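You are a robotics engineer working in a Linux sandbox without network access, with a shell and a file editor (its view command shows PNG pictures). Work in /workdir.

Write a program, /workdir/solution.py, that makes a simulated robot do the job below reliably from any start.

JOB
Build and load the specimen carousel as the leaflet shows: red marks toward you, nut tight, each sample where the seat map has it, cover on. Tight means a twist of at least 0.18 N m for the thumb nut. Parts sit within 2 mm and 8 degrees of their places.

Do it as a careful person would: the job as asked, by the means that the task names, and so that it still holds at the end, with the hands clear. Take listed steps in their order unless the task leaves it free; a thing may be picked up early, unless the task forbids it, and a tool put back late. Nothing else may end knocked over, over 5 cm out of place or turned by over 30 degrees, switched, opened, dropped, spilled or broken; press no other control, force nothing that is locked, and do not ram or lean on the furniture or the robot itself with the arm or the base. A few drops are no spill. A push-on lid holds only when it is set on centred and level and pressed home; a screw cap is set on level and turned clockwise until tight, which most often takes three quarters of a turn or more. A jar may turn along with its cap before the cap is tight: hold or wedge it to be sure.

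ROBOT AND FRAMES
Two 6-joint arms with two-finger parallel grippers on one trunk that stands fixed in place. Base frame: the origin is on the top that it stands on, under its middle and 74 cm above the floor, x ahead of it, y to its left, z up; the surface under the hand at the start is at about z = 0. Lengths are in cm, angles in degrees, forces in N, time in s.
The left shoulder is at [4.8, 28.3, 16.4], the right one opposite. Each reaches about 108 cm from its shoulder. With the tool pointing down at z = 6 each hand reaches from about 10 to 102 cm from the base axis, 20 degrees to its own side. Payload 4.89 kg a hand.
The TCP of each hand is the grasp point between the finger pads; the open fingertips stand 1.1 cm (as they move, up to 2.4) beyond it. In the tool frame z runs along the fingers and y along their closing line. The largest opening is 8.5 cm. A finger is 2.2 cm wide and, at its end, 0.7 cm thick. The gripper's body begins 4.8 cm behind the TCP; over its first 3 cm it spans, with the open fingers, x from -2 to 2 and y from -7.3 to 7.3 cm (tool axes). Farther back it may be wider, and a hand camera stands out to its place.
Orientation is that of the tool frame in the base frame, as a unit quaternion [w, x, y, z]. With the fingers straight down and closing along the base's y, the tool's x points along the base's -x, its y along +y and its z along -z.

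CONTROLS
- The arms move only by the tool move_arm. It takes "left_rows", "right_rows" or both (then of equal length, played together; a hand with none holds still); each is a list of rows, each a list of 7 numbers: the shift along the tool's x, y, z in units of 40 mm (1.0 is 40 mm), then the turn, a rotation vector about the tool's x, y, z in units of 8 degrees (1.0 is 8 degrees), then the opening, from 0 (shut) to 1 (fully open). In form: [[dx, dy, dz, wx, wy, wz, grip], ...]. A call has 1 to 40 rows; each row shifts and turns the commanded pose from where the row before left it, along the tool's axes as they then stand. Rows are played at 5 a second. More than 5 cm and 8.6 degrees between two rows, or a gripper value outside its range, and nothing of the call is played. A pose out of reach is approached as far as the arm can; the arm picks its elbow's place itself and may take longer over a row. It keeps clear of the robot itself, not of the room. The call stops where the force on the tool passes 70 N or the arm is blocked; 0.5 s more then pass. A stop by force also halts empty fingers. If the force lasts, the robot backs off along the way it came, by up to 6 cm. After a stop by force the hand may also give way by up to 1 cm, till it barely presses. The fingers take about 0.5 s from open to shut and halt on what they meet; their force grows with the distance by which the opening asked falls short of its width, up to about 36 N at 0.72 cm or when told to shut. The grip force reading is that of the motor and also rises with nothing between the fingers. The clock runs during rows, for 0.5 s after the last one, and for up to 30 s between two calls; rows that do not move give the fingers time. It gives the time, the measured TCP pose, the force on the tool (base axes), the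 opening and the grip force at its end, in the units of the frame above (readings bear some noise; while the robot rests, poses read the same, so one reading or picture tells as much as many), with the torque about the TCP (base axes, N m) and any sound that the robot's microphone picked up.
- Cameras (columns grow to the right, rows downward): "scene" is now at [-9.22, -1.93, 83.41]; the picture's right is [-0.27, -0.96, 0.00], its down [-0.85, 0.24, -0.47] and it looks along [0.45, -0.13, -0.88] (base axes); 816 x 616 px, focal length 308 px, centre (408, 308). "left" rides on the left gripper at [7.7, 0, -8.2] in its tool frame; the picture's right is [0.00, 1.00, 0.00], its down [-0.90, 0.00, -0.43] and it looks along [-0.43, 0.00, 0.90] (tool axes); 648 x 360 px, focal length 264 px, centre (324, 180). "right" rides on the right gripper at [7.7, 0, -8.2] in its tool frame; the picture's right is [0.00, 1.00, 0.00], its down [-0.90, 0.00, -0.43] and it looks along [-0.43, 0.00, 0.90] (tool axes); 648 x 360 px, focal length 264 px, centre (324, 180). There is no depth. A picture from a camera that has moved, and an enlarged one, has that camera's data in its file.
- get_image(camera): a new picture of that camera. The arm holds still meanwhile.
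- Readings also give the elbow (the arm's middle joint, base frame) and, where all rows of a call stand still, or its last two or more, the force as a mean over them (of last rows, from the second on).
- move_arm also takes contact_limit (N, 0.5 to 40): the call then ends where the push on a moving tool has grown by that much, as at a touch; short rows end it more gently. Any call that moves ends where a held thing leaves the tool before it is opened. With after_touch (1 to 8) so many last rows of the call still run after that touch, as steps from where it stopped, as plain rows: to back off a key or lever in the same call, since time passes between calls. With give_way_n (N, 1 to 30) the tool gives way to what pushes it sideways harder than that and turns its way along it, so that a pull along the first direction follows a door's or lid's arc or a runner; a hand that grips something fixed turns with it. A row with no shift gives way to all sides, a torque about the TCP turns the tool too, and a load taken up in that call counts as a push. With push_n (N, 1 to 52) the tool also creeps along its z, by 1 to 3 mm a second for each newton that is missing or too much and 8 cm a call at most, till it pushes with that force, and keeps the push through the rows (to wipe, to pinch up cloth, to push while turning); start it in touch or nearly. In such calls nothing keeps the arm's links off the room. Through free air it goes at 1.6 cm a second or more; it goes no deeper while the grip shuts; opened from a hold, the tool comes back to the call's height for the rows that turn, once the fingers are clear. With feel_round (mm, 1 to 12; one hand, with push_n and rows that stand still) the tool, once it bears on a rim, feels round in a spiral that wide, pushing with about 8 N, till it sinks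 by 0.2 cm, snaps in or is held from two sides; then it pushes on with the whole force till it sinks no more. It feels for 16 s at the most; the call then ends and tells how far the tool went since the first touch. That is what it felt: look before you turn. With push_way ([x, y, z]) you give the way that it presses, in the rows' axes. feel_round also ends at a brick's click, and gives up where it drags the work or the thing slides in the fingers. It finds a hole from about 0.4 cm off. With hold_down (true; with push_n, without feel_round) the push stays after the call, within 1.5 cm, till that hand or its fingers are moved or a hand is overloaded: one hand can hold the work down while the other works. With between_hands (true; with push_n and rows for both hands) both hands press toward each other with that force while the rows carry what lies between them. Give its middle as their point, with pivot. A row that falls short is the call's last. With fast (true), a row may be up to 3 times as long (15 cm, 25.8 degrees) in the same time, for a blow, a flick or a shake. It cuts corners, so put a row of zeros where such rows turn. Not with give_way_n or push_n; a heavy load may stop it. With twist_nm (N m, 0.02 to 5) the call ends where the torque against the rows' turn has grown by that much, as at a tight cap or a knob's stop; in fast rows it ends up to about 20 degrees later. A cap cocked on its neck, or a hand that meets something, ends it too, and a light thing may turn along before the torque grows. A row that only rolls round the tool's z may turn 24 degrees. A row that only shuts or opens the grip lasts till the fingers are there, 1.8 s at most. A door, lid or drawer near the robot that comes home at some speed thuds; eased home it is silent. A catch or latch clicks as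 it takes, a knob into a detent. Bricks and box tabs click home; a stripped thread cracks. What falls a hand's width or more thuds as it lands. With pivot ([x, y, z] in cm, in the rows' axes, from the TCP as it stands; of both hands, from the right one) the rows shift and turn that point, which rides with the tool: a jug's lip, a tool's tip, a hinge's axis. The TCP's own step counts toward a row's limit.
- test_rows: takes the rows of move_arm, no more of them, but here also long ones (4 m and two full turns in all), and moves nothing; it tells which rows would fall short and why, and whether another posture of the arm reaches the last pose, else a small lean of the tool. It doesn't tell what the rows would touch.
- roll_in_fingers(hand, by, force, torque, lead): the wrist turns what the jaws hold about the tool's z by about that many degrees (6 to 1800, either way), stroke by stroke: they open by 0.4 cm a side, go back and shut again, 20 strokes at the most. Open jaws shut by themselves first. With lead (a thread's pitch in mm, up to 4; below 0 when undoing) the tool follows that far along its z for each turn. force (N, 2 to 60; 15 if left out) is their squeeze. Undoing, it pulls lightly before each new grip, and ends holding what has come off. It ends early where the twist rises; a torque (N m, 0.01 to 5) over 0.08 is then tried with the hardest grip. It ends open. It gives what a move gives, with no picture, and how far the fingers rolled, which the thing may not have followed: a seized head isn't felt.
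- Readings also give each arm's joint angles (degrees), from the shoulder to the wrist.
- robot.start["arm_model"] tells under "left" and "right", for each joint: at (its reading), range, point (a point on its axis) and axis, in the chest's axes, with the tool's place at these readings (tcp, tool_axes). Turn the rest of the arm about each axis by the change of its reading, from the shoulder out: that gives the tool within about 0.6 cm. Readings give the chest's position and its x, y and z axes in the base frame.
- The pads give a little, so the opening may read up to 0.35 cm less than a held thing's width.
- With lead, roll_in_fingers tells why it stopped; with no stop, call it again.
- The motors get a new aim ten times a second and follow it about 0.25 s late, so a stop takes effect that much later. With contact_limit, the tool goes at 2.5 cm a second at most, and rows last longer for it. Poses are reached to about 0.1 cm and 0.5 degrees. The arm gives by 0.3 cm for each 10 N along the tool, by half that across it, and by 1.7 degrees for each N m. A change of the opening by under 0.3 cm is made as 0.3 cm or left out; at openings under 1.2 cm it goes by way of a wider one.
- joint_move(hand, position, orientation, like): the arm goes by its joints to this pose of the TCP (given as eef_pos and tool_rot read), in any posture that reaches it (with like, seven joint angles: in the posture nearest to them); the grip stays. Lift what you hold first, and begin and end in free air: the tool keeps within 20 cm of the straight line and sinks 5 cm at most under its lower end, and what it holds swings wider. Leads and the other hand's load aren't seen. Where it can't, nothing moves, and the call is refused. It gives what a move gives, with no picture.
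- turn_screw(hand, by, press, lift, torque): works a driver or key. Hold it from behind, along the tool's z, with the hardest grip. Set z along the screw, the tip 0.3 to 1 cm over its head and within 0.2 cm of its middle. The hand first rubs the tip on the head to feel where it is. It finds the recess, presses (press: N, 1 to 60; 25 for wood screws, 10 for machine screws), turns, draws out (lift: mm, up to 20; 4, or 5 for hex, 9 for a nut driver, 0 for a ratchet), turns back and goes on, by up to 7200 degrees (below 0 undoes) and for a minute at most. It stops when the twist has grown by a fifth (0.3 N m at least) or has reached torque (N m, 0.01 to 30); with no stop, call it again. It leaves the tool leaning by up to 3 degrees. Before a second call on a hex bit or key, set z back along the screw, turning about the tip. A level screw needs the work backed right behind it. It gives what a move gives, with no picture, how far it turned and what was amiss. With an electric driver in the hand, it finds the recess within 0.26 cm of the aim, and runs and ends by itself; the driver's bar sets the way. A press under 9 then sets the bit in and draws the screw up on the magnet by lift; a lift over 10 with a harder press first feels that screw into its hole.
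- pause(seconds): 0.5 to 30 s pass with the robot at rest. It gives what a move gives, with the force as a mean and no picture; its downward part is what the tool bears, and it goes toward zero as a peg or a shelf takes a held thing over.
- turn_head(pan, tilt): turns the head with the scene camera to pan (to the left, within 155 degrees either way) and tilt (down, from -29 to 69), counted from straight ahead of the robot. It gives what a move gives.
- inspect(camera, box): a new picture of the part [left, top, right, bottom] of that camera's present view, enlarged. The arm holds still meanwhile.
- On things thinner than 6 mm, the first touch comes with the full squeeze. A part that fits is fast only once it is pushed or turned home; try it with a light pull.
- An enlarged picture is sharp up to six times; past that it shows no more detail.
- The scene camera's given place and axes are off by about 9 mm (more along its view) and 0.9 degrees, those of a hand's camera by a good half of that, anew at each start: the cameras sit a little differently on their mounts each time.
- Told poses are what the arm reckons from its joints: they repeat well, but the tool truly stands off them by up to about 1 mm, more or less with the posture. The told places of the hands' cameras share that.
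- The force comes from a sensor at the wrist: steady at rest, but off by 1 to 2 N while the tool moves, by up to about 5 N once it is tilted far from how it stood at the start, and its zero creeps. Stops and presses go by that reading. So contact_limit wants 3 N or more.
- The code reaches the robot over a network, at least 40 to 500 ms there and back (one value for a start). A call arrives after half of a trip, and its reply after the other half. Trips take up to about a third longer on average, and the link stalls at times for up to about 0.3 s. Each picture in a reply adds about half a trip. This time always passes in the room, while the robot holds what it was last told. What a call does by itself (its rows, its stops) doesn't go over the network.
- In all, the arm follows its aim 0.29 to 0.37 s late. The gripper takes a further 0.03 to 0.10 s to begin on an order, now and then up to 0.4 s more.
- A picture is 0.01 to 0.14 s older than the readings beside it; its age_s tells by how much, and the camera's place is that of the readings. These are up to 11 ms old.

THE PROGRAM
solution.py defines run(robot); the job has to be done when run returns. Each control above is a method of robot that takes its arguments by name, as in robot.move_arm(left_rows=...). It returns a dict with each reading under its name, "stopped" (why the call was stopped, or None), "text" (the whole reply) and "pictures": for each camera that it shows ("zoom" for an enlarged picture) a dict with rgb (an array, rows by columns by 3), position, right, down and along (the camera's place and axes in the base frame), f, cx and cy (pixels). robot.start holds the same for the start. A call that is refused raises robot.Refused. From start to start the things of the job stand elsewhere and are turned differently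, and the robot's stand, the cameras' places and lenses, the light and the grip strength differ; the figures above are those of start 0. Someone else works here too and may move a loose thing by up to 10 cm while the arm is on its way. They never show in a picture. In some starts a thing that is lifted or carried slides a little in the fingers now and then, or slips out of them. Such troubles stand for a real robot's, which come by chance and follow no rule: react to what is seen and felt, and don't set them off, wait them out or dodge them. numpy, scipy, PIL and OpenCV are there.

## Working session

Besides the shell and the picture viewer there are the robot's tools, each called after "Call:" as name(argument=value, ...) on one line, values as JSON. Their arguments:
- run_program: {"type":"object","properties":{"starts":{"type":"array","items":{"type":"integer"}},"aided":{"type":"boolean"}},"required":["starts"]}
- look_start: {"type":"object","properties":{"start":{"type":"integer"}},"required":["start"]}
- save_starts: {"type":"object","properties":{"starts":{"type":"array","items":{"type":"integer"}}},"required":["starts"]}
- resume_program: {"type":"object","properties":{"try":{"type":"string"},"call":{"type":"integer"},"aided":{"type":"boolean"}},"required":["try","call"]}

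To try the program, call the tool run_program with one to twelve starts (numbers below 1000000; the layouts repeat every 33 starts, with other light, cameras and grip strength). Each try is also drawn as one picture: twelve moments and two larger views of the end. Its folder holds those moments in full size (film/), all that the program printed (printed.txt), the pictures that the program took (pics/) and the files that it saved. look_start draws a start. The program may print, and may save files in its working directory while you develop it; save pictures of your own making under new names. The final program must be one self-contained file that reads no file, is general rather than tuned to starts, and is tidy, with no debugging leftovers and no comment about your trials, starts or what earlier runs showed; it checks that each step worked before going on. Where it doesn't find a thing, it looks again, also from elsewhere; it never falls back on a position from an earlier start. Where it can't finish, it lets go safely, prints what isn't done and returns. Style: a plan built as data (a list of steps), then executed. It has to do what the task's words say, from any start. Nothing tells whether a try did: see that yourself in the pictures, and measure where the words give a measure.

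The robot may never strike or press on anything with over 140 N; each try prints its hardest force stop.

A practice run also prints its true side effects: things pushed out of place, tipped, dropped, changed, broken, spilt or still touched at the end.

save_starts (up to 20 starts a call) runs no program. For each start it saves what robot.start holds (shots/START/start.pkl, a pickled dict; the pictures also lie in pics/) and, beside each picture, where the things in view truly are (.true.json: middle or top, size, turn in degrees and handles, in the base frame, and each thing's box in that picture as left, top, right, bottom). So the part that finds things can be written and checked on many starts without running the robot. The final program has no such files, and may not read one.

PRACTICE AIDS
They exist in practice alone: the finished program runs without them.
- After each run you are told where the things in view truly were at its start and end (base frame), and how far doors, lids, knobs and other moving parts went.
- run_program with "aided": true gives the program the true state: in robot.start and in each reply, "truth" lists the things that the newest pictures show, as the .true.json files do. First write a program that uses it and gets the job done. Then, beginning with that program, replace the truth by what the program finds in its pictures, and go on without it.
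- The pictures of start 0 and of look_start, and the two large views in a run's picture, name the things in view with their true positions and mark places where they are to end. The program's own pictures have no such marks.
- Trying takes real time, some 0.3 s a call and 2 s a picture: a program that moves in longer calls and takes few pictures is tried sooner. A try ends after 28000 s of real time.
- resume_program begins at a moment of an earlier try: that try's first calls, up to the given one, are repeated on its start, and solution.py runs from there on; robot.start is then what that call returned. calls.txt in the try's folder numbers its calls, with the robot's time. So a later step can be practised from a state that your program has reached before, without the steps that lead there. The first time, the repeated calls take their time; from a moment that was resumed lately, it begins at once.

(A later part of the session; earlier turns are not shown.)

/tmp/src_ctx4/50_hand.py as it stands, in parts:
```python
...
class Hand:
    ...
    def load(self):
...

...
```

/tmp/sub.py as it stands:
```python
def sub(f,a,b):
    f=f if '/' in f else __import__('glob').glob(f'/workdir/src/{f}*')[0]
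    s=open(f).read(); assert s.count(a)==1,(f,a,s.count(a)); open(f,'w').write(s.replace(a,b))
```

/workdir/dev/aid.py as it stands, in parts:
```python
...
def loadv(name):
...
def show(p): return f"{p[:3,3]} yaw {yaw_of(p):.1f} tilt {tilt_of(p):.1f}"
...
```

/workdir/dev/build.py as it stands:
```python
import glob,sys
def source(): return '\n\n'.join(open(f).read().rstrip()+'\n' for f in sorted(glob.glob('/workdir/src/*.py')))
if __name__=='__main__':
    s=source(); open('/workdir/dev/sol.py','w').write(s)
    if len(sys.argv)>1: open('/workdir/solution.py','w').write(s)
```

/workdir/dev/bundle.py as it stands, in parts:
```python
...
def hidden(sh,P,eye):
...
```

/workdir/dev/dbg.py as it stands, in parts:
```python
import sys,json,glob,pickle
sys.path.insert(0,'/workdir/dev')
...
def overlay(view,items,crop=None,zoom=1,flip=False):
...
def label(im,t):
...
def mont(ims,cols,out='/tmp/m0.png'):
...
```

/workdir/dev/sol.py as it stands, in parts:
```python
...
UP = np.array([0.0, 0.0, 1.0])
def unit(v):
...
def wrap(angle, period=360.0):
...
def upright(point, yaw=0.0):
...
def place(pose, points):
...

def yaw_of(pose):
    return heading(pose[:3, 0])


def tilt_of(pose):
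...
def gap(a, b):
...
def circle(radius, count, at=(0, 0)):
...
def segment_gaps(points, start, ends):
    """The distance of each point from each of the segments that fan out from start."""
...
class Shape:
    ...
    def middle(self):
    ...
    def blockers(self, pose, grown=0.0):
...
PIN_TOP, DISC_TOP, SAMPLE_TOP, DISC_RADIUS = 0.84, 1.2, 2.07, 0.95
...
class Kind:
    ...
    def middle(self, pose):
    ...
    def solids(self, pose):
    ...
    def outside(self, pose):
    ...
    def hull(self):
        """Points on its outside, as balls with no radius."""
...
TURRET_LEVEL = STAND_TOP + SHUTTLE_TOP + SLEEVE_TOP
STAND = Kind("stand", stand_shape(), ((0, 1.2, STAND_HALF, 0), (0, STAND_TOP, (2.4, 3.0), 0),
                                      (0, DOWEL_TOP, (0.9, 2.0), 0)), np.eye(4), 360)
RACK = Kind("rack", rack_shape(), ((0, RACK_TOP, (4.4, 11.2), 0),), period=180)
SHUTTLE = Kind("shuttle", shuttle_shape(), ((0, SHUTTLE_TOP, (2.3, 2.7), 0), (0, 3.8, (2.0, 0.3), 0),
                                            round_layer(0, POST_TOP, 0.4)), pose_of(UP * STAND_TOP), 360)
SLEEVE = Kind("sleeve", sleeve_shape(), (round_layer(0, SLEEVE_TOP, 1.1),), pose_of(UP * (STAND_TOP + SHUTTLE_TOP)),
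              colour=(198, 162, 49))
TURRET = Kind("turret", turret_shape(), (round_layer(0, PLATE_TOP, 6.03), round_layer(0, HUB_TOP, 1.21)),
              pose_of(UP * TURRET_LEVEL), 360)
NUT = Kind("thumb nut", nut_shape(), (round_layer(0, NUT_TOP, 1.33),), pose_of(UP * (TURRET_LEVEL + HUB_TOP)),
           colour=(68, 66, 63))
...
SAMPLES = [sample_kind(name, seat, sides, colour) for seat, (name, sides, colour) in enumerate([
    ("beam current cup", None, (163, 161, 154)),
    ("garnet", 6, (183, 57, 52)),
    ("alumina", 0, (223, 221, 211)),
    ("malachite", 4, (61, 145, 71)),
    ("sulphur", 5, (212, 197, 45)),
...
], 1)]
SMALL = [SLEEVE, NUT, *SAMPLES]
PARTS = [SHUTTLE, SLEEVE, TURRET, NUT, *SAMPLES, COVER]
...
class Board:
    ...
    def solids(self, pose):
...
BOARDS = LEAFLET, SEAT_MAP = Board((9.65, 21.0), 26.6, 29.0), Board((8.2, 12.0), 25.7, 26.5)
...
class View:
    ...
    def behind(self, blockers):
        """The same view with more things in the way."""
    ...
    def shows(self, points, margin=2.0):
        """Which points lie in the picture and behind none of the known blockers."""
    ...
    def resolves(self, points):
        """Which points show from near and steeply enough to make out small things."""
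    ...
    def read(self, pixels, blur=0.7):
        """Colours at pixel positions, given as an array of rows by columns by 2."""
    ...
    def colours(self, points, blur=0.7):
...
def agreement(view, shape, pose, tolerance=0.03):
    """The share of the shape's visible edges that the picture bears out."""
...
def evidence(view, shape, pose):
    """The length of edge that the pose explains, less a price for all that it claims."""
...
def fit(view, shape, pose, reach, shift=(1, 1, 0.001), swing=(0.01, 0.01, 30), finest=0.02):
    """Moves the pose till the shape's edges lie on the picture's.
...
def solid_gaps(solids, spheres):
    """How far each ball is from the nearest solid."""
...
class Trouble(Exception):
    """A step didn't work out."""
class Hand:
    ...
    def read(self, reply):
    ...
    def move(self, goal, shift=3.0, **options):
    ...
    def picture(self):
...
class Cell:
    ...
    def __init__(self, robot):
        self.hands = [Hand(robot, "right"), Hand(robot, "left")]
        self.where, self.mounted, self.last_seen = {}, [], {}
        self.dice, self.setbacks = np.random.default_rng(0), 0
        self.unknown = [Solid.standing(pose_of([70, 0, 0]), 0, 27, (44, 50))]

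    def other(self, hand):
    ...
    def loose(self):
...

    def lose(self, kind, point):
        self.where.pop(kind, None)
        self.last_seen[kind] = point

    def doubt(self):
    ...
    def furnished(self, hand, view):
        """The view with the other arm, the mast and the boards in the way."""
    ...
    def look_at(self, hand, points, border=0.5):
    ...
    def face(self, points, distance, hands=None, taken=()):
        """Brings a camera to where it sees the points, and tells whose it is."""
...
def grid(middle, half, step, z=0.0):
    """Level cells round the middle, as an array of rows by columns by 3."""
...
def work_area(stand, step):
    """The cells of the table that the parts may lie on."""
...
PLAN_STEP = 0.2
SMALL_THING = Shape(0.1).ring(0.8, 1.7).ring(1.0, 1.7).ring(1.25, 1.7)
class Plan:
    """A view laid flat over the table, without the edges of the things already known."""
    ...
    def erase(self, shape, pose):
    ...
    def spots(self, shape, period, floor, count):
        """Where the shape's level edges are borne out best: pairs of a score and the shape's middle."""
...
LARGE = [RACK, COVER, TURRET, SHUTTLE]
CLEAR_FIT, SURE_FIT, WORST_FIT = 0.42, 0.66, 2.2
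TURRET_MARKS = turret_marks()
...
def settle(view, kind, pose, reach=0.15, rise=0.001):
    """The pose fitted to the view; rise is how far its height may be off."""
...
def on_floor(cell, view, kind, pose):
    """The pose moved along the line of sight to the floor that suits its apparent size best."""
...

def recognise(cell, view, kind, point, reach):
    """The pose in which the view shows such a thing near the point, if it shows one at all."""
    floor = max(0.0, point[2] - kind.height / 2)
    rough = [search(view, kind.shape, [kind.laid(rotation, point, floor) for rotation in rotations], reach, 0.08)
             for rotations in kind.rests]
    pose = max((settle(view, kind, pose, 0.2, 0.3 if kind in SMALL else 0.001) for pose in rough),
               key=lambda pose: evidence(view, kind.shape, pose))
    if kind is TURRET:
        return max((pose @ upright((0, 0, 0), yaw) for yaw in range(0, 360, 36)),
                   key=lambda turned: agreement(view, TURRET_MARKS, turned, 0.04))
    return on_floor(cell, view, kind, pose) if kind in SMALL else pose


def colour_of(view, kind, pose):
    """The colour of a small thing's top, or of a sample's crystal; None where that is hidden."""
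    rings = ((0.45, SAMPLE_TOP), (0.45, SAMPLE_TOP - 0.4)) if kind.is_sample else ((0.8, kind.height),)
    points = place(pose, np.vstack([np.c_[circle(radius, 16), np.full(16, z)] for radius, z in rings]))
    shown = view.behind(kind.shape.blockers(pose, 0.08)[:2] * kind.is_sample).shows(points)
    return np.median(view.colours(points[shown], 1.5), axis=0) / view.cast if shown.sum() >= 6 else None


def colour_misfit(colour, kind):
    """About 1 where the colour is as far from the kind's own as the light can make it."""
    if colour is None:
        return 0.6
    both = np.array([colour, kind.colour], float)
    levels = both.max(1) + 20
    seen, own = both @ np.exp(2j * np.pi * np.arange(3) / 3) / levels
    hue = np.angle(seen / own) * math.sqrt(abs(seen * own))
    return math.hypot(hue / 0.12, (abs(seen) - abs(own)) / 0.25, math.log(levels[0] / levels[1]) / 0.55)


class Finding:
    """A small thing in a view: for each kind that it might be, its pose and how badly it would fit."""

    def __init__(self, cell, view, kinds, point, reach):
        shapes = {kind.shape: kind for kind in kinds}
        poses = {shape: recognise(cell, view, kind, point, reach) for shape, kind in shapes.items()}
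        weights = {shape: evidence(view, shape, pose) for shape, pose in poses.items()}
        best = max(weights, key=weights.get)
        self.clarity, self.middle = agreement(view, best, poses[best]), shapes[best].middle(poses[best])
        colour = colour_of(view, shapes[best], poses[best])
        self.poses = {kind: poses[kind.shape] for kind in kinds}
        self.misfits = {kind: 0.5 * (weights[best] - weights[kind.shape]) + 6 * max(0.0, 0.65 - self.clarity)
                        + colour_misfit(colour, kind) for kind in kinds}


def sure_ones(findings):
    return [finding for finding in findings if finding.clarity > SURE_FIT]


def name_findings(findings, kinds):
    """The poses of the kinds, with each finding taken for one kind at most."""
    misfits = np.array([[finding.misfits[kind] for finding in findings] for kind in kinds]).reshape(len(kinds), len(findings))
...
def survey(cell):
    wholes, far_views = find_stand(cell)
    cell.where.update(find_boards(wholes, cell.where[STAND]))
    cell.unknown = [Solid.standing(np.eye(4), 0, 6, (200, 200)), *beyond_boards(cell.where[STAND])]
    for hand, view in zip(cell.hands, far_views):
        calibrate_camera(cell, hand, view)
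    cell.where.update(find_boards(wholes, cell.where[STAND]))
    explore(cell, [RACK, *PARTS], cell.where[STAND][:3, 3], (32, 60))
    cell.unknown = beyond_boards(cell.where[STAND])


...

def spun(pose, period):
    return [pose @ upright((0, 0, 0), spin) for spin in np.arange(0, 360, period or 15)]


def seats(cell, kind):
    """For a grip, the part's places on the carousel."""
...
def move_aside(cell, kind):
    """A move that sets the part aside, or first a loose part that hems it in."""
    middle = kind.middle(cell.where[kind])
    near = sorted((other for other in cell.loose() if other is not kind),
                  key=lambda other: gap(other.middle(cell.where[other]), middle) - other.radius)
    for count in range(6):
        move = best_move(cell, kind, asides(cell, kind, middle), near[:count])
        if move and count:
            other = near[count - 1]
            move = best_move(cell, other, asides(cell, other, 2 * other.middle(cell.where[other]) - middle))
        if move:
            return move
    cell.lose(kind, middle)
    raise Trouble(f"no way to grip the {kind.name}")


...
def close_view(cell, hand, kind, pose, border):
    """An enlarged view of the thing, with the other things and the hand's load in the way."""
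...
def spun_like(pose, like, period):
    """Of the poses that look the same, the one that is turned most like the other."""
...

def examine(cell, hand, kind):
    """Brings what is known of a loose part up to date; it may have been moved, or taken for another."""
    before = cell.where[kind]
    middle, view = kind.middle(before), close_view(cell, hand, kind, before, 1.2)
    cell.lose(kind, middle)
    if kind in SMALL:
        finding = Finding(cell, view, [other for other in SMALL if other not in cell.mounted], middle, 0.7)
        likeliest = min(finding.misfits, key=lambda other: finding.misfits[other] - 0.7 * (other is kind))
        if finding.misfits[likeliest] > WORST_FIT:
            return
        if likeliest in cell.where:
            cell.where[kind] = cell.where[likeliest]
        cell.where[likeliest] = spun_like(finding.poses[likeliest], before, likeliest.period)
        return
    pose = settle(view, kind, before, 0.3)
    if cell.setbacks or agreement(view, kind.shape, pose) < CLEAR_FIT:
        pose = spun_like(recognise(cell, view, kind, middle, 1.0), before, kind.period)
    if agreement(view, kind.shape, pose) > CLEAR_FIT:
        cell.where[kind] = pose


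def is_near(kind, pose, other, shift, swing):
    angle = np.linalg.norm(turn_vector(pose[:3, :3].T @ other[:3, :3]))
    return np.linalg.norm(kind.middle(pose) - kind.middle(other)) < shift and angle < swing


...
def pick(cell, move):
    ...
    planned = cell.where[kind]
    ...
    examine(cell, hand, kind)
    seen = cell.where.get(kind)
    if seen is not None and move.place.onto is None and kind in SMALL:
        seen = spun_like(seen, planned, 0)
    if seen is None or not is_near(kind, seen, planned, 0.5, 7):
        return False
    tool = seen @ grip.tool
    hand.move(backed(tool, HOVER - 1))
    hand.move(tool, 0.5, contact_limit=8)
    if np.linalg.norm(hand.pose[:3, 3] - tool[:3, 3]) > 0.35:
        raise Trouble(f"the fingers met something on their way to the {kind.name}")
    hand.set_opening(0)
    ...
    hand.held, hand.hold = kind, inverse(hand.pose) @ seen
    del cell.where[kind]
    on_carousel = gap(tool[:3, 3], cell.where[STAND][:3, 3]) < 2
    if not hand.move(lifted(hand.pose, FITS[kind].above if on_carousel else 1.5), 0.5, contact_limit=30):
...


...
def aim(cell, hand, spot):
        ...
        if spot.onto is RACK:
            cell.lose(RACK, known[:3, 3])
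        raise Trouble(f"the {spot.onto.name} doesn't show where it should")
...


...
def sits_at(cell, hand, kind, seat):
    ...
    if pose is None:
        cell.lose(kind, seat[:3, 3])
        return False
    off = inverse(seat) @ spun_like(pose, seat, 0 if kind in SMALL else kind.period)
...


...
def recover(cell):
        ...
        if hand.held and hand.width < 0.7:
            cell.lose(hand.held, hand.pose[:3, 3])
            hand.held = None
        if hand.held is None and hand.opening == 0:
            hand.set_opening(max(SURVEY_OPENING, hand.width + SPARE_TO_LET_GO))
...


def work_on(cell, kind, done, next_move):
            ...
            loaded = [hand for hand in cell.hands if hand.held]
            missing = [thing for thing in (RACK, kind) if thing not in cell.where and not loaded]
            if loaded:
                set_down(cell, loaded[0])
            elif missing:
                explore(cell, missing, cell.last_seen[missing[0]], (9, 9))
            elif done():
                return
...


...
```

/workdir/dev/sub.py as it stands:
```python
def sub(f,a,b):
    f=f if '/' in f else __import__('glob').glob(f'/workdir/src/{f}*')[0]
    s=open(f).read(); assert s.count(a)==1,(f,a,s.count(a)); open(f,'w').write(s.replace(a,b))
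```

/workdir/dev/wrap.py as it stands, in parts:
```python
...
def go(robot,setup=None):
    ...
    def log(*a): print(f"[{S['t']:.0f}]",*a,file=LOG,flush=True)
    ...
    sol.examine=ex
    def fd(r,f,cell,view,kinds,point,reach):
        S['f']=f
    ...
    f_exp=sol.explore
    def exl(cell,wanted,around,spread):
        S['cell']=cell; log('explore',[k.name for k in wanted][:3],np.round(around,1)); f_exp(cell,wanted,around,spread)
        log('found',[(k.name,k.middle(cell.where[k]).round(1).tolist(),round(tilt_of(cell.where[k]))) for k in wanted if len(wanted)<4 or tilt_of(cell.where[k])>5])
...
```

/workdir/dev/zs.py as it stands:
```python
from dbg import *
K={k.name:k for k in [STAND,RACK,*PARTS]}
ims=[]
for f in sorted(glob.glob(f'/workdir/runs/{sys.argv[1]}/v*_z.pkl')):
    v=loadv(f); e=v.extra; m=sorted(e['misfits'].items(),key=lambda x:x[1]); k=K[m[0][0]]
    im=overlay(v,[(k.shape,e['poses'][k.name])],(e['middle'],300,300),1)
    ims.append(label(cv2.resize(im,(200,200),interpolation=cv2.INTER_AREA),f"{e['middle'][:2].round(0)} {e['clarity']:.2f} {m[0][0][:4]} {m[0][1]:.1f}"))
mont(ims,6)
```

```bash
cd /workdir; cut -c1-170 runs/028_start9/log.txt; ls runs/028_start3/*_w.png | wc -l
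```

```text
[54] explore ['rack', 'shuttle', 'sleeve'] [25.5 -4.5  0. ]
[117] found [('beam current cup', [22.9, 4.6, 1.0], 180)]
[117] ## Done: find the stand and the parts
[117] MOVE beam current cup left [22.9  4.6  1. ] tilt 180 pitch 147 cost 0.1 -> [ 11. -13.   1.]
[128] examine v021_ebeamcurrent d [0.08 0.06 0.  ] r [ 0. -0.  0.] ag 0.77 tilt 180 garn:0.6 sulp:0.6
[146] lower -0.01 xy [ 0.03 -0.02] F [-0.8  0.4  0.6]
[149] MOVE rhodonite left [ 31.3 -10.6   1. ] tilt 0 pitch 0 cost 0.0 -> rack
[160] examine v022_erhodonite d [ 0.06  0.06 -0.  ] r [0.  0.  0.7] ag 0.92 tilt 0 rhod:0.3 carn:3.4
[173] hold v023_hrhodonite tool-frame d [-0.03 -0.07  0.04] r [0.3 0.4 0.7] ag 0.88 w 1.88
[173] measure v024_mrack d [ 0.13  0.13 -0.11] r [ 0.  0. -0.] ag 0.89
[180] lower 0.03 xy [-0.01 -0.  ] F [-0.2  0.5 -0.1]
[182] measure v025_mrhodonite d [-0.02 -0.02  0.11] r [0.  0.5 0.1] ag 0.93
[182] MOVE azurite left [34.6 -3.7  1. ] tilt 0 pitch 0 cost 0.0 -> rack
[191] examine v026_eazurite d [ 0.07  0.04 -0.  ] r [-0.  -0.  -0.3] ag 0.90 tilt 0 azur:0.4 fluo:5.8
[203] STOP left stopped in row 4 (left hand): the held thing left the tool; the commanded pose is now the measured one w 0.0
[203] ## the azurite slipped out of the fingers; trying again
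[205] explore ['azurite'] [34.1 -2.4  9.3]
[208] found [('azurite', [35.6, -0.9, 1.1], 107)]
[208] ## Done: clear the stand
[208] MOVE shuttle left [ 29.2 -17.9   2.8] tilt 0 pitch 0 cost 0.0 -> stand
[217] examine v029_eshuttle d [ 0.    0.04 -0.  ] r [ 0. -0. -0.] ag 0.88 tilt 0 
[232] hold v030_hshuttle tool-frame d [-0.04 -0.    0.04] r [ 0.1 -0.1  0.2] ag 0.83 w 5.4
[232] measure v031_mstand d [0.01 0.02 0.03] r [ 0.  -0.  -0.1] ag 0.79
[240] lower -0.00 xy [-0.01 -0.  ] F [-0.7  0.8  4.4]
[246] measure v032_mshuttle d [-0.   -0.    0.01] r [ 0.2 -0.2  0.3] ag 0.84
[246] ## Done: put the shuttle on the dowels
[246] MOVE sleeve left [ 41.5 -23.8   0.6] tilt 0 pitch 0 cost 0.0 -> shuttle
[253] examine v033_esleeve d [-0.11 -0.01  0.  ] r [-0.  0.  0.] ag 0.77 tilt 0 slee:1.5 carn:5.4
[267] hold v034_hsleeve tool-frame d [ 0.1   0.06 -0.13] r [ 0.  -0.5  0. ] ag 0.89 w 2.12
[267] measure v035_mshuttle d [ 0.03 -0.03  0.  ] r [ 0.  -0.   0.2] ag 0.84
[275] lower 0.11 xy [ 0.02 -0.04] F [0.5 0.3 0.7]
[278] measure v036_msleeve d [-0.15 -0.03 -0.03] r [-0.3  2.2  0. ] ag 0.80
[278] ## Done: put the sleeve on the post
[278] MOVE turret left [ 27.3 -37.7   1.1] tilt 0 pitch 0 cost 0.0 -> shuttle
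[287] examine v037_eturret d [ 0.   -0.02 -0.  ] r [0.  0.  0.5] ag 0.67 tilt 0 
[302] hold v038_hturret tool-frame d [-0.01  0.03  0.1 ] r [-0.1  0.1  0.3] ag 0.75 w 2.4
[302] measure v039_mshuttle d [ 0.04 -0.06  0.03] r [-0.   0.   0.4] ag 0.93
[312] lower -0.06 xy [-0.08 -0.  ] F [0.1 1.9 4.8]
[317] measure v040_mturret d [-0.08 -0.04 -0.05] r [-0.1  0.1  1.4] ag 0.74
[317] ## Done: put the turret on the post
[317] MOVE thumb nut left [ 24.7 -27.9   0.6] tilt 0 pitch 0 cost 0.0 -> turret
[322] examine v041_ethumbnut d [0.   0.14 0.  ] r [0. 0. 0.] ag 0.88 tilt 0 thum:0.6 grap:4.2
[336] hold v042_hthumbnut tool-frame d [-0.04 -0.    0.33] r [ 1.1 -0.4  0. ] ag 0.90 w 2.48
[336] measure v043_mturret d [-0.06 -0.01 -0.04] r [0.  0.  1.5] ag 0.76
[342] lower 0.73 xy [0.03 0.05] F [0.2 0.6 0.6]
[508] STOP left the twist at the wrist rose to the torque asked for w 3.8
[509] measure v044_mthumbnut d [0.06 0.02 0.01] r [-0.5 -0.6  0. ] ag 0.89
[509] ## Done: screw the thumb nut tight
[509] MOVE beam current cup left [ 10.5 -14.    1.1] tilt 110 pitch 77 cost 0.0 -> [ 10. -15.   0.]
[520] examine v045_ebeamcurrent d [ 0.53 -0.23 -0.31] r [-10.5  -4.1   0. ] ag 0.56 tilt 99 grap:1.3 beam:1.8
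[520] MOVE beam current cup left [ 10.9 -14.3   1. ] tilt 99 pitch 66 cost 0.0 -> [ 11. -14.   0.]
[527] examine v046_ebeamcurrent d [-0.06  0.05 -0.  ] r [-0.3 -0.5  0. ] ag 0.62 tilt 99 grap:0.7 beam:1.4
[545] lower -0.01 xy [ 0.03 -0.06] F [0.6 0.1 0.5]
[548] MOVE beam current cup right [ 10.5 -14.1   0.9] tilt 43 pitch 24 cost 2.0 -> rack
[566] examine v047_ebeamcurrent d [ 1.08 10.37 -0.1 ] r [-42.9  -1.2  -0. ] ag 0.00 tilt 0 grap:0.7 beam:1.6
[566] MOVE beam current cup right [12.2 -4.   1. ] tilt 0 pitch 0 cost 0.0 -> turret
[576] examine v048_ebeamcurrent d [ -1.   -10.4    0.11] r [-20.9 -35.3  -0. ] ag 0.00 tilt 41 grap:0.4 beam:1.6
[576] MOVE beam current cup right [ 10.6 -14.1   0.9] tilt 41 pitch 24 cost 2.0 -> rack
[586] examine v049_ebeamcurrent d [ 1.12 10.53 -0.11] r [-41.   -0.9   0. ] ag 0.00 tilt 0 grap:0.6 beam:1.6
[586] MOVE beam current cup right [12.3 -3.9  1. ] tilt 0 pitch 0 cost 0.0 -> turret
[593] examine v050_ebeamcurrent d [ -1.14 -10.52   0.1 ] r [-20.6 -35.2   0. ] ag 0.00 tilt 41 grap:0.3 beam:2.3
[593] MOVE beam current cup right [ 10.6 -14.1   0.9] tilt 41 pitch 24 cost 2.0 -> rack
[600] examine v051_ebeamcurrent d [ 1.11 10.52 -0.11] r [-40.8  -1.   -0. ] ag 0.00 tilt 0 grap:0.7 beam:1.5
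[600] MOVE beam current cup right [12.3 -3.9  1. ] tilt 0 pitch 0 cost 0.0 -> turret
[610] examine v052_ebeamcurrent d [ -1.12 -10.53   0.11] r [-21.1 -35.4  -0. ] ag 0.00 tilt 41 grap:0.4 beam:1.6
[610] MOVE beam current cup right [ 10.6 -14.1   0.9] tilt 41 pitch 24 cost 2.0 -> rack
[620] examine v053_ebeamcurrent d [ 1.13 10.55 -0.11] r [-41.2  -0.8  -0. ] ag 0.00 tilt 0 grap:0.7 beam:1.5
[620] MOVE beam current cup right [12.3 -3.9  1. ] tilt 0 pitch 0 cost 0.0 -> turret
[627] examine v054_ebeamcurrent d [ -1.13 -10.56   0.11] r [-21.1 -35.5   0. ] ag 0.00 tilt 41 grap:0.2 beam:2.1
[627] MOVE beam current cup right [ 10.6 -14.1   0.9] tilt 41 pitch 24 cost 2.0 -> rack
[634] examine v055_ebeamcurrent d [ 1.11 10.56 -0.11] r [-41.3  -0.9   0. ] ag 0.00 tilt 0 grap:0.7 beam:1.5
[634] MOVE beam current cup right [12.3 -3.9  1. ] tilt 0 pitch 0 cost 0.0 -> turret
[641] examine v056_ebeamcurrent d [ -1.1  -10.54   0.1 ] r [-20.7 -35.2  -0. ] ag 0.00 tilt 41 grap:0.4 beam:2.3
[641] MOVE beam current cup right [ 10.6 -14.1   0.9] tilt 41 pitch 24 cost 2.0 -> rack
[648] examine v057_ebeamcurrent d [ 1.12 10.56 -0.1 ] r [-40.8  -1.   -0. ] ag 0.00 tilt 0 grap:0.6 beam:1.5
[648] MOVE beam current cup right [12.3 -3.9  1. ] tilt 0 pitch 0 cost 0.0 -> turret
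[654] examine v058_ebeamcurrent d [ -1.1  -10.58   0.11] r [-20.6 -35.4   0. ] ag 0.00 tilt 41 grap:0.4 beam:2.4
[654] MOVE beam current cup right [ 10.6 -14.1   0.9] tilt 41 pitch 24 cost 2.0 -> rack
[662] examine v059_ebeamcurrent d [ 1.1  10.53 -0.11] r [-41.   -1.1   0. ] ag 0.00 tilt 0 grap:0.7 beam:1.5
[662] MOVE beam current cup right [12.3 -3.9  1. ] tilt 0 pitch 0 cost 0.0 -> turret
[671] examine v060_ebeamcurrent d [ -1.12 -10.51   0.11] r [-20.8 -35.2  -0. ] ag 0.00 tilt 41 grap:0.4 beam:1.6
[671] ## Stopped: the beam current cup can't be brought to its place. Not done: put the beam current cup in seat 1; put the garnet in seat 2; put the alumina in seat 3; p
20
```

```bash
cd /workdir; cat > dev/vs.py <<'E'
"""vs.py RUN size zoom cols [-n] prefixes...: crops round the thing, with overlay unless -n"""
from dbg import *
K={k.name:k for k in [STAND,RACK,*PARTS]}
run,size,zoom,cols=sys.argv[1],int(sys.argv[2]),float(sys.argv[3]),int(sys.argv[4]); A=sys.argv[5:]; plain='-n' in A; ims=[]
for a in A:
    if a[0]=='-': continue
    for f in sorted(glob.glob(f'/workdir/runs/{run}/v{int(a):03d}_*.pkl' if a.isdigit() else f'/workdir/runs/{run}/v*_{a}*.pkl')):
        v=loadv(f); e=v.extra; k=K[e['kind']]; p=e['guess'] if e['pose'] is None or gap(e['pose'][:3,3],e['guess'][:3,3])>3 else e['pose']
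        ims.append(label(overlay(v,[] if plain else [(k.shape,p)],(k.middle(p),size,size),zoom),os.path.basename(f)[:-4]))
mont(ims,cols)
E
sed -i 's/^import sys,json,glob,pickle/import sys,json,glob,pickle,os/' dev/dbg.py; cd dev; python3 vs.py 028_start9 240 1 4 -n 21 45 46 47 48 49 51 53
```

```text
(no output)
```

View /tmp/m0.png

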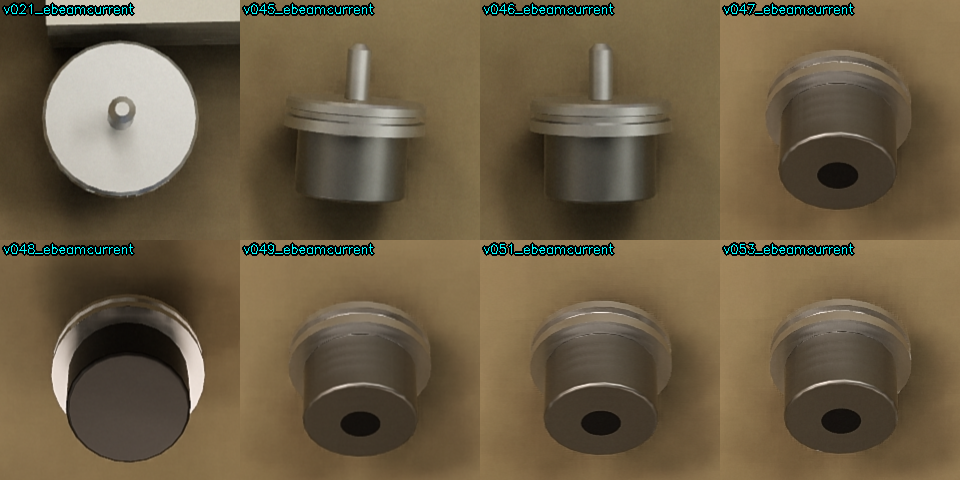

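```bash
cd /workdir/dev; export OMP_NUM_THREADS=1; cat > t9.py <<'E'
from data import *
W=pickle.load(open('/workdir/runs/028_start3/where.pkl','rb')); T=upright([81.7,36.2,0],78); ims=[]
for f in sorted(glob.glob('/workdir/runs/028_start3/v*_w.pkl')):
    v=loadv(f); sh=v.shows(TURRET.outside(T)).mean()
    if sh<.3: continue
    P=Plan(v,work_area(W['stand'],PLAN_STEP)); sp=P.spots(TURRET.shape,0,0.,2)
    print(f[-10:],'shows %.2f'%sh,[(round(s,2),p.round(1)) for s,p in sp],v.eye.round(0))
    ims.append(label(overlay(v,[],(T[:3,3],300,240),1.5),f[-10:]))
mont(ims[:8],4)
E
python3 t9.py; ls ../runs/028_start3/pics | grep png | tail -42 | tr '\n' ' '
```

```text
v001_w.pkl shows 0.83 [(0.25, array([81.9, 36.2,  1.1])), (0.23, array([ 60.1, -12. ,   1.1]))] [66. 10. 33.]
v017_w.pkl shows 0.31 [(0.18, array([81.9, 35.8,  1.1])), (0.12, array([76.3,  5. ,  1.1]))] [46. 20. 33.]
v022_w.pkl shows 0.52 [(0.23, array([81.5, 36.2,  1.1])), (0.04, array([92.1, 40.6,  1.1]))] [93. 39. 35.]
v024_w.pkl shows 0.83 [(0.23, array([81.7, 36.2,  1.1])), (0.08, array([60.7, 26. ,  1.1]))] [50. 49. 28.]
v025_w.pkl shows 0.79 [(0.21, array([81.7, 36. ,  1.1])), (0.16, array([75.5,  3.8,  1.1]))] [50. -7. 28.]
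v034_w.pkl shows 0.75 [(0.17, array([81.7, 36.2,  1.1])), (0.14, array([75.5,  5.8,  1.1]))] [49.  6. 33.]
v039_w.pkl shows 0.83 [(0.09, array([83.3, 39. ,  1.1])), (0.06, array([ 73.9, -24.2,   1.1]))] [ 35. -54.  28.]
v040_w.pkl shows 0.79 [(0.22, array([81.7, 36.4,  1.1])), (0.07, array([61.5, 31.8,  1.1]))] [59. -1. 28.]
v043_w.pkl shows 0.90 [(0.24, array([81.9, 36.2,  1.1])), (0.11, array([75.7,  5.4,  1.1]))] [50. -1. 28.]
049_zoom.png 051_zoom.png 052_zoom.png 054_zoom.png 055_zoom.png 057_zoom.png 058_zoom.png 059_zoom.png 064_right.png 065_zoom.png 066_zoom.png 070_left.png 071_zoom.png 072_zoom.png 074_zoom.png 078_right.png 079_zoom.png 080_zoom.png 085_right.png 086_zoom.png 090_left.png 091_zoom.png 095_left.png 098_right.png 099_zoom.png 103_right.png 107_right.png 108_zoom.png 109_zoom.png 113_left.png 116_right.png 120_left.png 123_left.png 124_zoom.png 128_right.png 132_left.png 135_left.png 139_right.png 142_left.png 143_zoom.png 144_zoom.png 148_left.png 
```

View /tmp/m0.png

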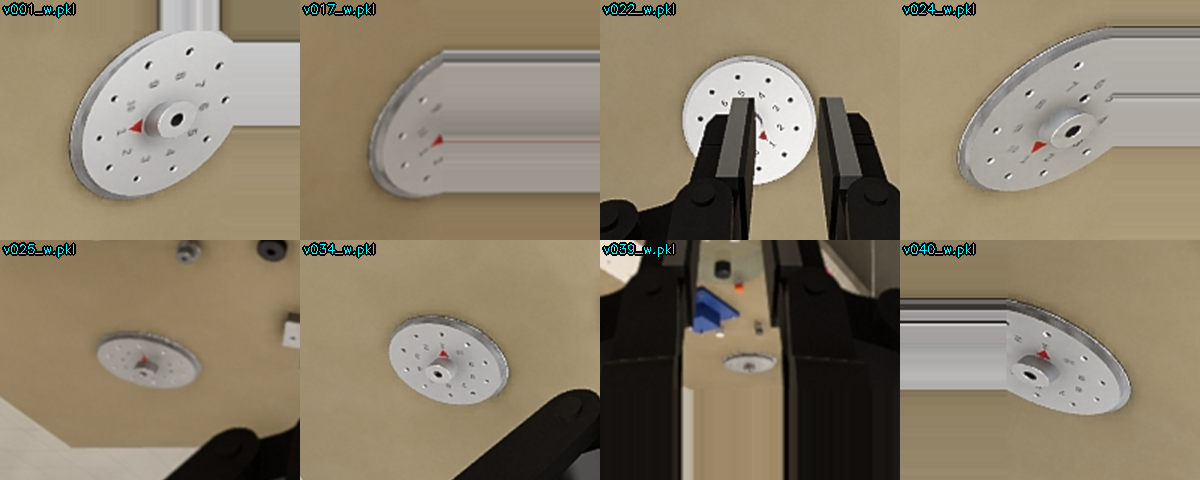

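```bash
cd /workdir/dev; python3 vs.py 028_start9 440 2 3 33 34 36
```

```text
(no output)
```

View /tmp/m0.png

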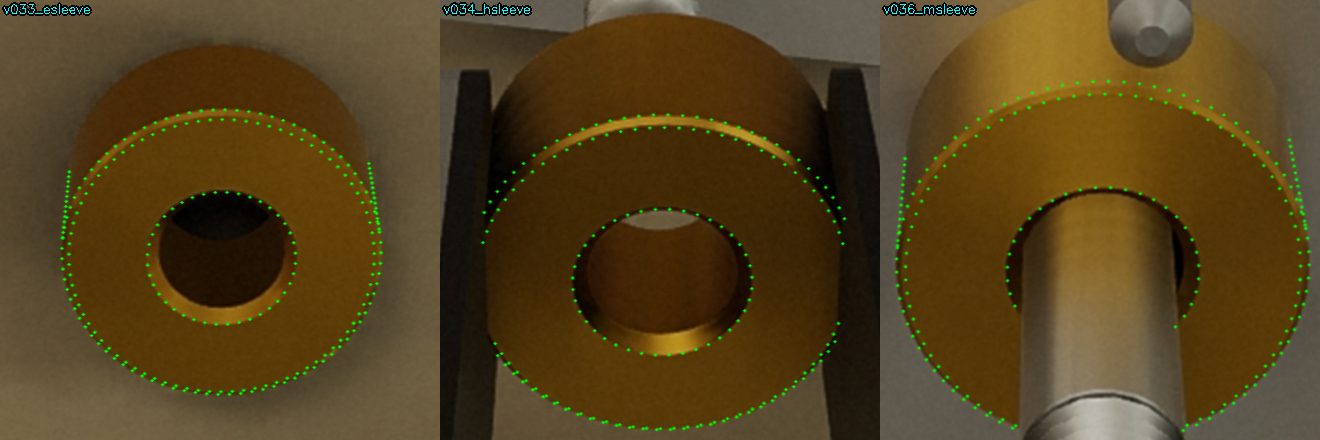

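```bash
cd /workdir; python3 - <<'E'
import sys; sys.path.insert(0,'dev')
from sub import sub
s=open('src/70_find.py').read()
a=s.index('def colour_of(')
s=s[:a]+'''def colour_of(view, kind, pose):
    """The colour of a small thing's top, or of a sample's crystal; None where that is hidden."""
    rings = ((0.45, SAMPLE_TOP), (0.45, SAMPLE_TOP - 0.4)) if kind.is_sample else ((0.8, kind.height),)
    points = place(pose, np.vstack([np.c_[circle(radius, 16), np.full(16, z)] for radius, z in rings]))
    shown = view.behind(kind.shape.blockers(pose, 0.08)[:2] * kind.is_sample).shows(points)
    return np.median(view.colours(points[shown], 1.5), axis=0) / view.cast if shown.sum() >= 6 else None


def colour_misfit(colour, kind):
    """About 1 where the colour is as far from the kind's own as the light can make it. Metal may be bright or dark."""
    if colour is None:
        return 0.6
    both = np.array([colour, kind.colour], float)
    levels = both.max(1) + 20
    seen, own = both @ np.exp(2j * np.pi * np.arange(3) / 3) / levels
    hue, shade = np.angle(seen / own) * math.sqrt(abs(seen * own)), math.log(levels[0] / levels[1])
    return math.hypot(hue / 0.12, (abs(seen) - abs(own)) / 0.25, shade / (1.1 if kind in (CUP, SLEEVE) else 0.55))


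def shows_hole(view, pose):
    """Whether a sample's top is dark in the middle, as the cup's is; None where the top doesn't show."""
    inner, outer = (place(pose, np.c_[circle(radius, 12), np.full(12, SAMPLE_TOP)]) for radius in (0.1, 0.45))
    if unit(view.eye - inner[0]) @ pose[:3, 2] < 0.35 or not view.shows(inner).all():
        return None
    return bool(np.median(view.colours(inner)) < 0.65 * np.median(view.colours(outer)))


class Finding:
    """A small thing in a view: for each kind that it might be, its pose and how badly it would fit."""

    def __init__(self, cell, view, point, reach):
        shapes = {kind.shape: kind for kind in SMALL}
        poses = {shape: recognise(cell, view, kind, point, reach) for shape, kind in shapes.items()}
        weights = {shape: evidence(view, shape, pose) for shape, pose in poses.items()}
        best = max(weights, key=weights.get)
        self.clarity, self.middle = agreement(view, best, poses[best]), shapes[best].middle(poses[best])
        colour = colour_of(view, shapes[best], poses[best])
        hole = shows_hole(view, poses[best]) if shapes[best].is_sample else None
        self.poses = {kind: poses[kind.shape] for kind in SMALL}
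        self.misfits = {kind: 0.5 * (weights[best] - weights[kind.shape]) + 6 * max(0.0, 0.6 - self.clarity)
                        + colour_misfit(colour, kind) + 1.2 * (hole is (kind is not CUP)) for kind in SMALL}


def sure_ones(findings):
    return [finding for finding in findings if finding.clarity > SURE_FIT]


def names_for(cell, findings):
    """Names the findings and the known loose things anew, no name twice: for each kind its pose and its misfits."""
    kinds = [kind for kind in SMALL if kind not in cell.mounted]
    things = [(finding.poses, finding.misfits, None) for finding in findings]
    things += [(dict.fromkeys(kinds, cell.where[kind]), cell.misfits[kind], kind) for kind in kinds if kind in cell.where]
    table = np.array([[misfits[kind] - 0.2 * (kind is name) + 0.3 * (name is not None) for _, misfits, name in things]
                      for kind in kinds]).reshape(len(kinds), len(things))
    return {kinds[row]: (things[column][0][kinds[row]], things[column][1])
            for row, column in zip(*linear_sum_assignment(np.minimum(table, WORST_FIT))) if table[row, column] < WORST_FIT}


def take_note(cell, findings):
    named = names_for(cell, findings)
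    for kind in cell.loose():
        if kind in SMALL:
            cell.lose(kind)
    for kind, (pose, misfits) in named.items():
        cell.where[kind], cell.misfits[kind] = pose, misfits


def sight_large(cell, hand, plan, kinds):
    for kind in kinds:
        for score, point in plan.spots(kind.shape, 180 * (kind in (RACK, SHUTTLE)), 0.0, 2):
            outside = kind.hull[:, :3] + point * [1, 1, 0]
            if score > 0.17 and kind not in cell.where and plan.view.shows(outside).mean() > 0.6:
                view = cell.look_at(hand, grid(point, [kind.radius] * 2, kind.radius, point[2]).reshape(-1, 3))
                pose = recognise(cell, view, kind, point, 0.8)
                if agreement(view, kind.shape, pose) > kind.clear_fit:
                    cell.where[kind] = pose
                    plan.erase(kind.shape, pose)


def sight_small(cell, hand, plan, findings):
    """Enlarges whatever small thing the plan shows anew, and adds it to the findings."""
    view = plan.view
    floors = [0.0] + [TURRET_LEVEL] * (TURRET in cell.mounted)
    for score, point in sorted((spot for floor in floors for spot in plan.spots(SMALL_THING, 0, floor, 14)),
                               key=lambda spot: -spot[0]):
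        known = [kind.middle(pose) for kind, pose in cell.where.items() if kind in SMALL]
        known = np.array([view.eye + 99 * UP, *known, *(finding.middle for finding in sure_ones(findings))])
        beside = segment_gaps(known, view.eye, 1.5 * point - 0.5 * view.eye).min() < 1.5
        if score > 0.2 and not beside and view.resolves(point + np.c_[circle(1.2, 6), np.zeros(6)]).all():
            finding = Finding(cell, cell.look_at(hand, point, 2.0), point - 0.6 * UP, 1.2)
            if finding.clarity > CLEAR_FIT and cdist([finding.middle], known).min() > 1.4:
                alike = [other for other in findings if gap(other.middle, finding.middle) < 1.4]
                findings[:] = [other for other in findings if other not in alike]
                findings.append(max([finding, *alike], key=lambda other: other.clarity))


def explore(cell, around, spread):
    """Looks over the table from place after place, the likeliest first, till nothing is missing."""
    stand = cell.where[STAND]
    area = work_area(stand, 2).reshape(-1, 3) + UP
    area = area[solid_gaps(cell.solids(), np.c_[area + 2 * UP, np.zeros(len(area))] + [0, 0, 4.5, 0]) > 0]
    belief = (1 + np.sum(((area - around)[:, :2] / spread) ** 2, 1)) ** -2.0
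    nearness = np.exp(-0.5 * (cdist(area, area) / 14) ** 2)
    dice, findings, eyes = np.random.default_rng(cell.setbacks), [], []
    for _ in range(20):
        patch = belief * nearness[np.argmax(nearness @ belief)]
        points = area[dice.choice(len(area), 120, p=patch / patch.sum())]
        hand = cell.face(points, 34, taken=[eye for eye in eyes if gap(eye, points.mean(0)) < 25])
        view = cell.furnished(hand, hand.picture())
        plan = Plan(view, work_area(stand, PLAN_STEP))
        for kind in set(cell.where) - set(BOARDS):
            plan.erase(kind.shape, cell.where[kind])
        sight_large(cell, hand, plan, [kind for kind in LARGE if kind in cell.missing()])
        if set(cell.missing()) & set(SMALL):
            sight_small(cell, hand, plan, findings)
        if not set(cell.missing()) - set(SMALL) and not set(SMALL) - {*cell.mounted, *names_for(cell, sure_ones(findings))}:
            findings = sure_ones(findings)
            break
        eyes.append(view.eye)
        belief *= np.where(view.resolves(area), 0.08, 1 - 0.4 * patch / patch.max())
    take_note(cell, findings)
    if cell.missing():
        raise Trouble("not to be found: " + ", ".join(kind.name for kind in cell.missing()))
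'''
s=s.replace('kind.clear_fit','CLEAR_FIT')
open('src/70_find.py','w').write(s)
sub('70','''    if kind is TURRET:
        return max((pose @ upright((0, 0, 0), yaw) for yaw in range(0, 360, 36)),
                   key=lambda turned: agreement(view, TURRET_MARKS, turned, 0.04))
    return on_floor(cell, view, kind, pose) if kind in SMALL else pose
''','''    return on_floor(cell, view, kind, pose) if kind in SMALL else indexed(view, pose) if kind is TURRET else pose
''')
sub('70','''def recognise(''','''def indexed(view, turret):
    """The turret's pose, turned by whole seats till its marks are where the picture has them."""
    return max(spun(turret, 36), key=lambda turned: agreement(view, TURRET_MARKS, turned, 0.04))


def recognise(''')
sub('80','''def spun(pose, period):
    return [pose @ upright((0, 0, 0), spin) for spin in np.arange(0, 360, period or 15)]


''','')
sub('10','''def yaw_of(pose):''','''def spun(pose, period):
    return [pose @ upright((0, 0, 0), spin) for spin in np.arange(0, 360, period or 15)]


def yaw_of(pose):''')
sub('20','SMALL = [SLEEVE, NUT, *SAMPLES]','CUP, SMALL = SAMPLES[0], [SLEEVE, NUT, *SAMPLES]')
sub('55','''        self.where, self.mounted, self.last_seen = {}, [], {}
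''','''        self.where, self.mounted, self.last_seen, self.misfits = {}, [], {}, {}
''')
sub('55','''    def lose(self, kind, point):
        self.where.pop(kind, None)
        self.last_seen[kind] = point
''','''    def missing(self):
        return [kind for kind in (RACK, *PARTS) if kind not in self.where]

    def lose(self, kind):
        self.last_seen[kind] = kind.middle(self.where.pop(kind))
''')
sub('75','explore(cell, [RACK, *PARTS], cell','explore(cell, cell')
sub('80','cell.lose(kind, middle)','cell.lose(kind)')
s=open('src/85_skills.py').read()
a=s.index('def examine(');b=s.index('def is_near(')
s=s[:a]+'''def examine(cell, hand, kind):
    """Brings what is known of a loose part up to date; it may have been moved, or taken for another."""
    before = cell.where[kind]
    middle, view = kind.middle(before), close_view(cell, hand, kind, before, 1.2)
    cell.lose(kind)
    if kind in SMALL:
        take_note(cell, [Finding(cell, view, middle, 0.7)])
        return
    pose = settle(view, kind, before, 0.3)
    if cell.setbacks or agreement(view, kind.shape, pose) < CLEAR_FIT:
        pose = recognise(cell, view, kind, middle, 1.0)
    if agreement(view, kind.shape, pose) > CLEAR_FIT:
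        cell.where[kind] = indexed(view, pose) if kind is TURRET else pose


'''+s[b:]
open('src/85_skills.py','w').write(s)
sub('85','''    seen = cell.where.get(kind)
    if seen is not None and move.place.onto is None and kind in SMALL:
        seen = spun_like(seen, planned, 0)
    if seen is None or not is_near(kind, seen, planned, 0.5, 7):
        return False
''','''    if kind not in cell.where:
        return False
    seen = spun_like(cell.where[kind], planned, kind.period if move.place.onto or kind not in SMALL else 0)
    if not is_near(kind, seen, planned, 0.5, 7 if tilt_of(planned) < 20 else 14):
        return False
''')
sub('85','''    hand.move(tool, 0.5, contact_limit=8)
''','''    hand.move(tool, 0.5, contact_limit=8)
    cell.lose(kind)
''')
sub('85','''    del cell.where[kind]
''','')
sub('85','cell.lose(RACK, known[:3, 3])','cell.lose(RACK)')
sub('85','''        cell.lose(kind, seat[:3, 3])
''','''        cell.lose(kind)
''')
sub('85','''            cell.lose(hand.held, hand.pose[:3, 3])
            hand.held = None
''','''            cell.last_seen[hand.held], hand.held = hand.pose[:3, 3], None
''')
sub('85','''            missing = [thing for thing in (RACK, kind) if thing not in cell.where and not loaded]
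''','')
sub('85','''            elif missing:
                explore(cell, missing, cell.last_seen[missing[0]], (9, 9))
''','''            elif cell.missing():
                explore(cell, cell.last_seen[cell.missing()[0]], (9, 9))
''')
f='/workdir/dev/wrap.py'
sub(f,'def fd(r,f,cell,view,kinds,point,reach)','def fd(r,f,cell,view,point,reach)')
sub(f,'''def exl(cell,wanted,around,spread):
        S['cell']=cell; log('explore',[k.name for k in wanted][:3],np.round(around,1)); f_exp(cell,wanted,around,spread)''','''def exl(cell,around,spread):
        wanted=cell.missing(); S['cell']=cell; log('explore',[k.name for k in wanted][:3],np.round(around,1)); f_exp(cell,around,spread)''')
E
python3 dev/build.py; python3 -c "import sys; sys.path.insert(0,'dev'); import sol"; python3 -m pyflakes dev/sol.py 2>&1 | head
```

```text
python3.13: No module named pyflakes
```

Call:
run_program(starts=[9,3])

```text
start 9: the program ran to its end; ended at 2309 s after 1002 calls; force stops 0; side effects: none; picture: runs/029_start9/film.png
truly, at the start (base frame, cm): stage shuttle middle [29.3, -17.8, 2.8], turned 43.0 degrees; height sleeve middle [41.5, -23.8, 0.6], turned 162.0 degrees; stub turret middle [27.3, -37.8, 1.0], turned 98.0 degrees; beam current cup middle [23.0, 4.7, 1.0], turned -78.0 degrees; garnet sample middle [27.6, 40.0, 1.0], turned -110.0 degrees; alumina sample middle [38.8, -9.4, 1.0], turned 45.0 degrees; malachite sample middle [6.9, 3.4, 1.0], turned 149.0 degrees; sulphur sample middle [35.2, 31.3, 1.0], turned -121.0 degrees; graphite sample middle [12.3, -3.9, 1.0], turned -89.0 degrees; rhodonite sample middle [31.4, -10.5, 1.0], turned -56.0 degrees; azurite sample middle [34.7, -3.7, 1.0], turned 45.0 degrees; carnelian sample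 middle [11.7, 21.6, 1.0], turned 165.0 degrees; fluorite sample middle [33.4, 23.3, 1.0], turned 129.0 degrees; dust cover middle [39.5, 12.3, 2.7], turned -85.0 degrees; thumb nut middle [24.7, -27.7, 0.6], turned -95.0 degrees; seat map middle [57.0, 25.6, 12.8], turned -89.0 degrees
truly, at the end (base frame, cm): stage shuttle middle [25.5, -4.5, 6.3], turned -90.0 degrees; stub turret middle [25.6, -4.5, 7.1], turned -91.0 degrees; beam current cup middle [21.3, -4.4, 7.2], turned -143.0 degrees; garnet sample middle [22.0, -6.9, 7.2], turned -152.0 degrees; alumina sample middle [24.1, -8.5, 7.2], turned 73.0 degrees; malachite sample middle [26.8, -8.6, 7.2], turned 86.0 degrees; sulphur sample middle [29.0, -7.0, 7.2], turned -162.0 degrees; graphite sample middle [29.8, -4.5, 7.2], turned 166.0 degrees; rhodonite sample middle [29.1, -2.0, 7.2], turned 0.0 degrees; azurite sample middle [26.9, -0.4, 7.2], turned -90.0 degrees; carnelian sample middle [24.3, -0.3, 7.2], turned 153.0 degrees; fluorite sample middle [22.1, -1.9, 7.2], turned -150.0 degrees; dust cover middle [39.5, 12.3, 2.7], turned -85.0 degrees; thumb nut middle [25.5, -4.5, 8.7], turned -87.0 degrees; stub storage block middle [26.5, 17.1, 0.8], turned -90.0 degrees; leaflet middle [57.4, -14.5, 13.3], turned -90.0 degrees
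no way to grip the rhodonite; trying again
no way to grip the azurite; trying again
the fingers shut to 1.5 cm on the carnelian; trying again
the fingers met something on their way to the azurite; trying again
the fingers met something on their way to the rhodonite; trying again
the fingers met something on their way to the graphite; trying again
the fingers met something on their way to the graphite; trying again
no way to grip the graphite; trying again
the fingers shut to 1.5 cm on the graphite; trying again
Stopped: the graphite can't be brought to its place. Not done: check the seats; put the cover on; take the han
END cpu 935 t 2309

start 3: the program ran to its end; ended at 1990 s after 682 calls; force stops 0; side effects: none; picture: runs/029_start3/film.png
truly, at the start (base frame, cm): stage shuttle middle [60.4, 29.8, 2.8], turned 164.0 degrees; height sleeve middle [93.4, 12.6, 0.6], turned -56.0 degrees; stub turret middle [81.7, 36.2, 1.0], turned -12.0 degrees; beam current cup middle [69.4, 16.8, 1.0], turned 132.0 degrees; garnet sample middle [63.9, -22.4, 1.0], turned -125.0 degrees; alumina sample middle [76.0, 13.8, 1.0], turned 31.0 degrees; malachite sample middle [88.2, -6.7, 1.0], turned -120.0 degrees; sulphur sample middle [55.0, -25.4, 1.0], turned -138.0 degrees; graphite sample middle [86.7, -1.6, 1.0], turned 46.0 degrees; rhodonite sample middle [93.9, -6.9, 1.0], turned -71.0 degrees; azurite sample middle [82.1, 2.5, 1.0], turned -145.0 degrees; carnelian sample middle [63.7, -1.2, 1.0], turned 120.0 degrees; fluorite sample middle [75.1, -37.3, 1.0], turned 86.0 degrees; dust cover middle [60.0, -12.5, 2.7], turned 90.0 degrees; thumb nut middle [61.8, 16.9, 0.6], turned -25.0 degrees; leaflet middle [45.1, 16.5, 13.3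], turned 92.0 degrees
truly, at the end (base frame, cm): stub turret middle [74.5, 4.5, 7.1], turned 89.0 degrees; beam current cup middle [69.4, 16.8, 1.0], turned 132.0 degrees; garnet sample middle [63.9, -22.4, 1.0], turned -125.0 degrees; alumina sample middle [76.0, 13.8, 1.0], turned 31.0 degrees; malachite sample middle [88.2, -6.7, 1.0], turned -120.0 degrees; sulphur sample middle [55.0, -25.4, 1.0], turned -138.0 degrees; graphite sample middle [86.7, -1.6, 1.0], turned 46.0 degrees; rhodonite sample middle [93.9, -6.9, 1.0], turned -71.0 degrees; azurite sample middle [75.8, -8.0, 1.9], turned -161.0 degrees; carnelian sample middle [63.7, -1.2, 1.0], turned 120.0 degrees; fluorite sample middle [75.1, -37.3, 1.0], turned 86.0 degrees; dust cover middle [60.0, -12.5, 2.7], turned 90.0 degrees; thumb nut middle [74.4, 4.4, 8.7], turned 136.0 degrees; leaflet middle [45.1, 16.5, 13.3], turned 92.0 degrees; leaflet middle [21.5, 4.7, 13.3], turned -91.0 degrees; stub storage block middle [73.5, -17.0, 0.8], turned 90.0 degrees
truly, parts that move: stubs top drawer slides from 0 (shut) to 400 (open) mm: 0 at the start, 0 to 0 on the way, 0 at the end
the thumb nut doesn't come tight; trying again
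the thumb nut doesn't come tight; trying again
the fingers shut to 0.0 cm on the thumb nut; trying again
no way to grip the thumb nut; trying again
no way to grip the thumb nut; trying again
no way to grip the thumb nut; trying again
no way to grip the thumb nut; trying again
Stopped: the thumb nut can't be brought to its place. Not done: screw the thumb nut tight; put the beam curren
END cpu 760 t 1990
```

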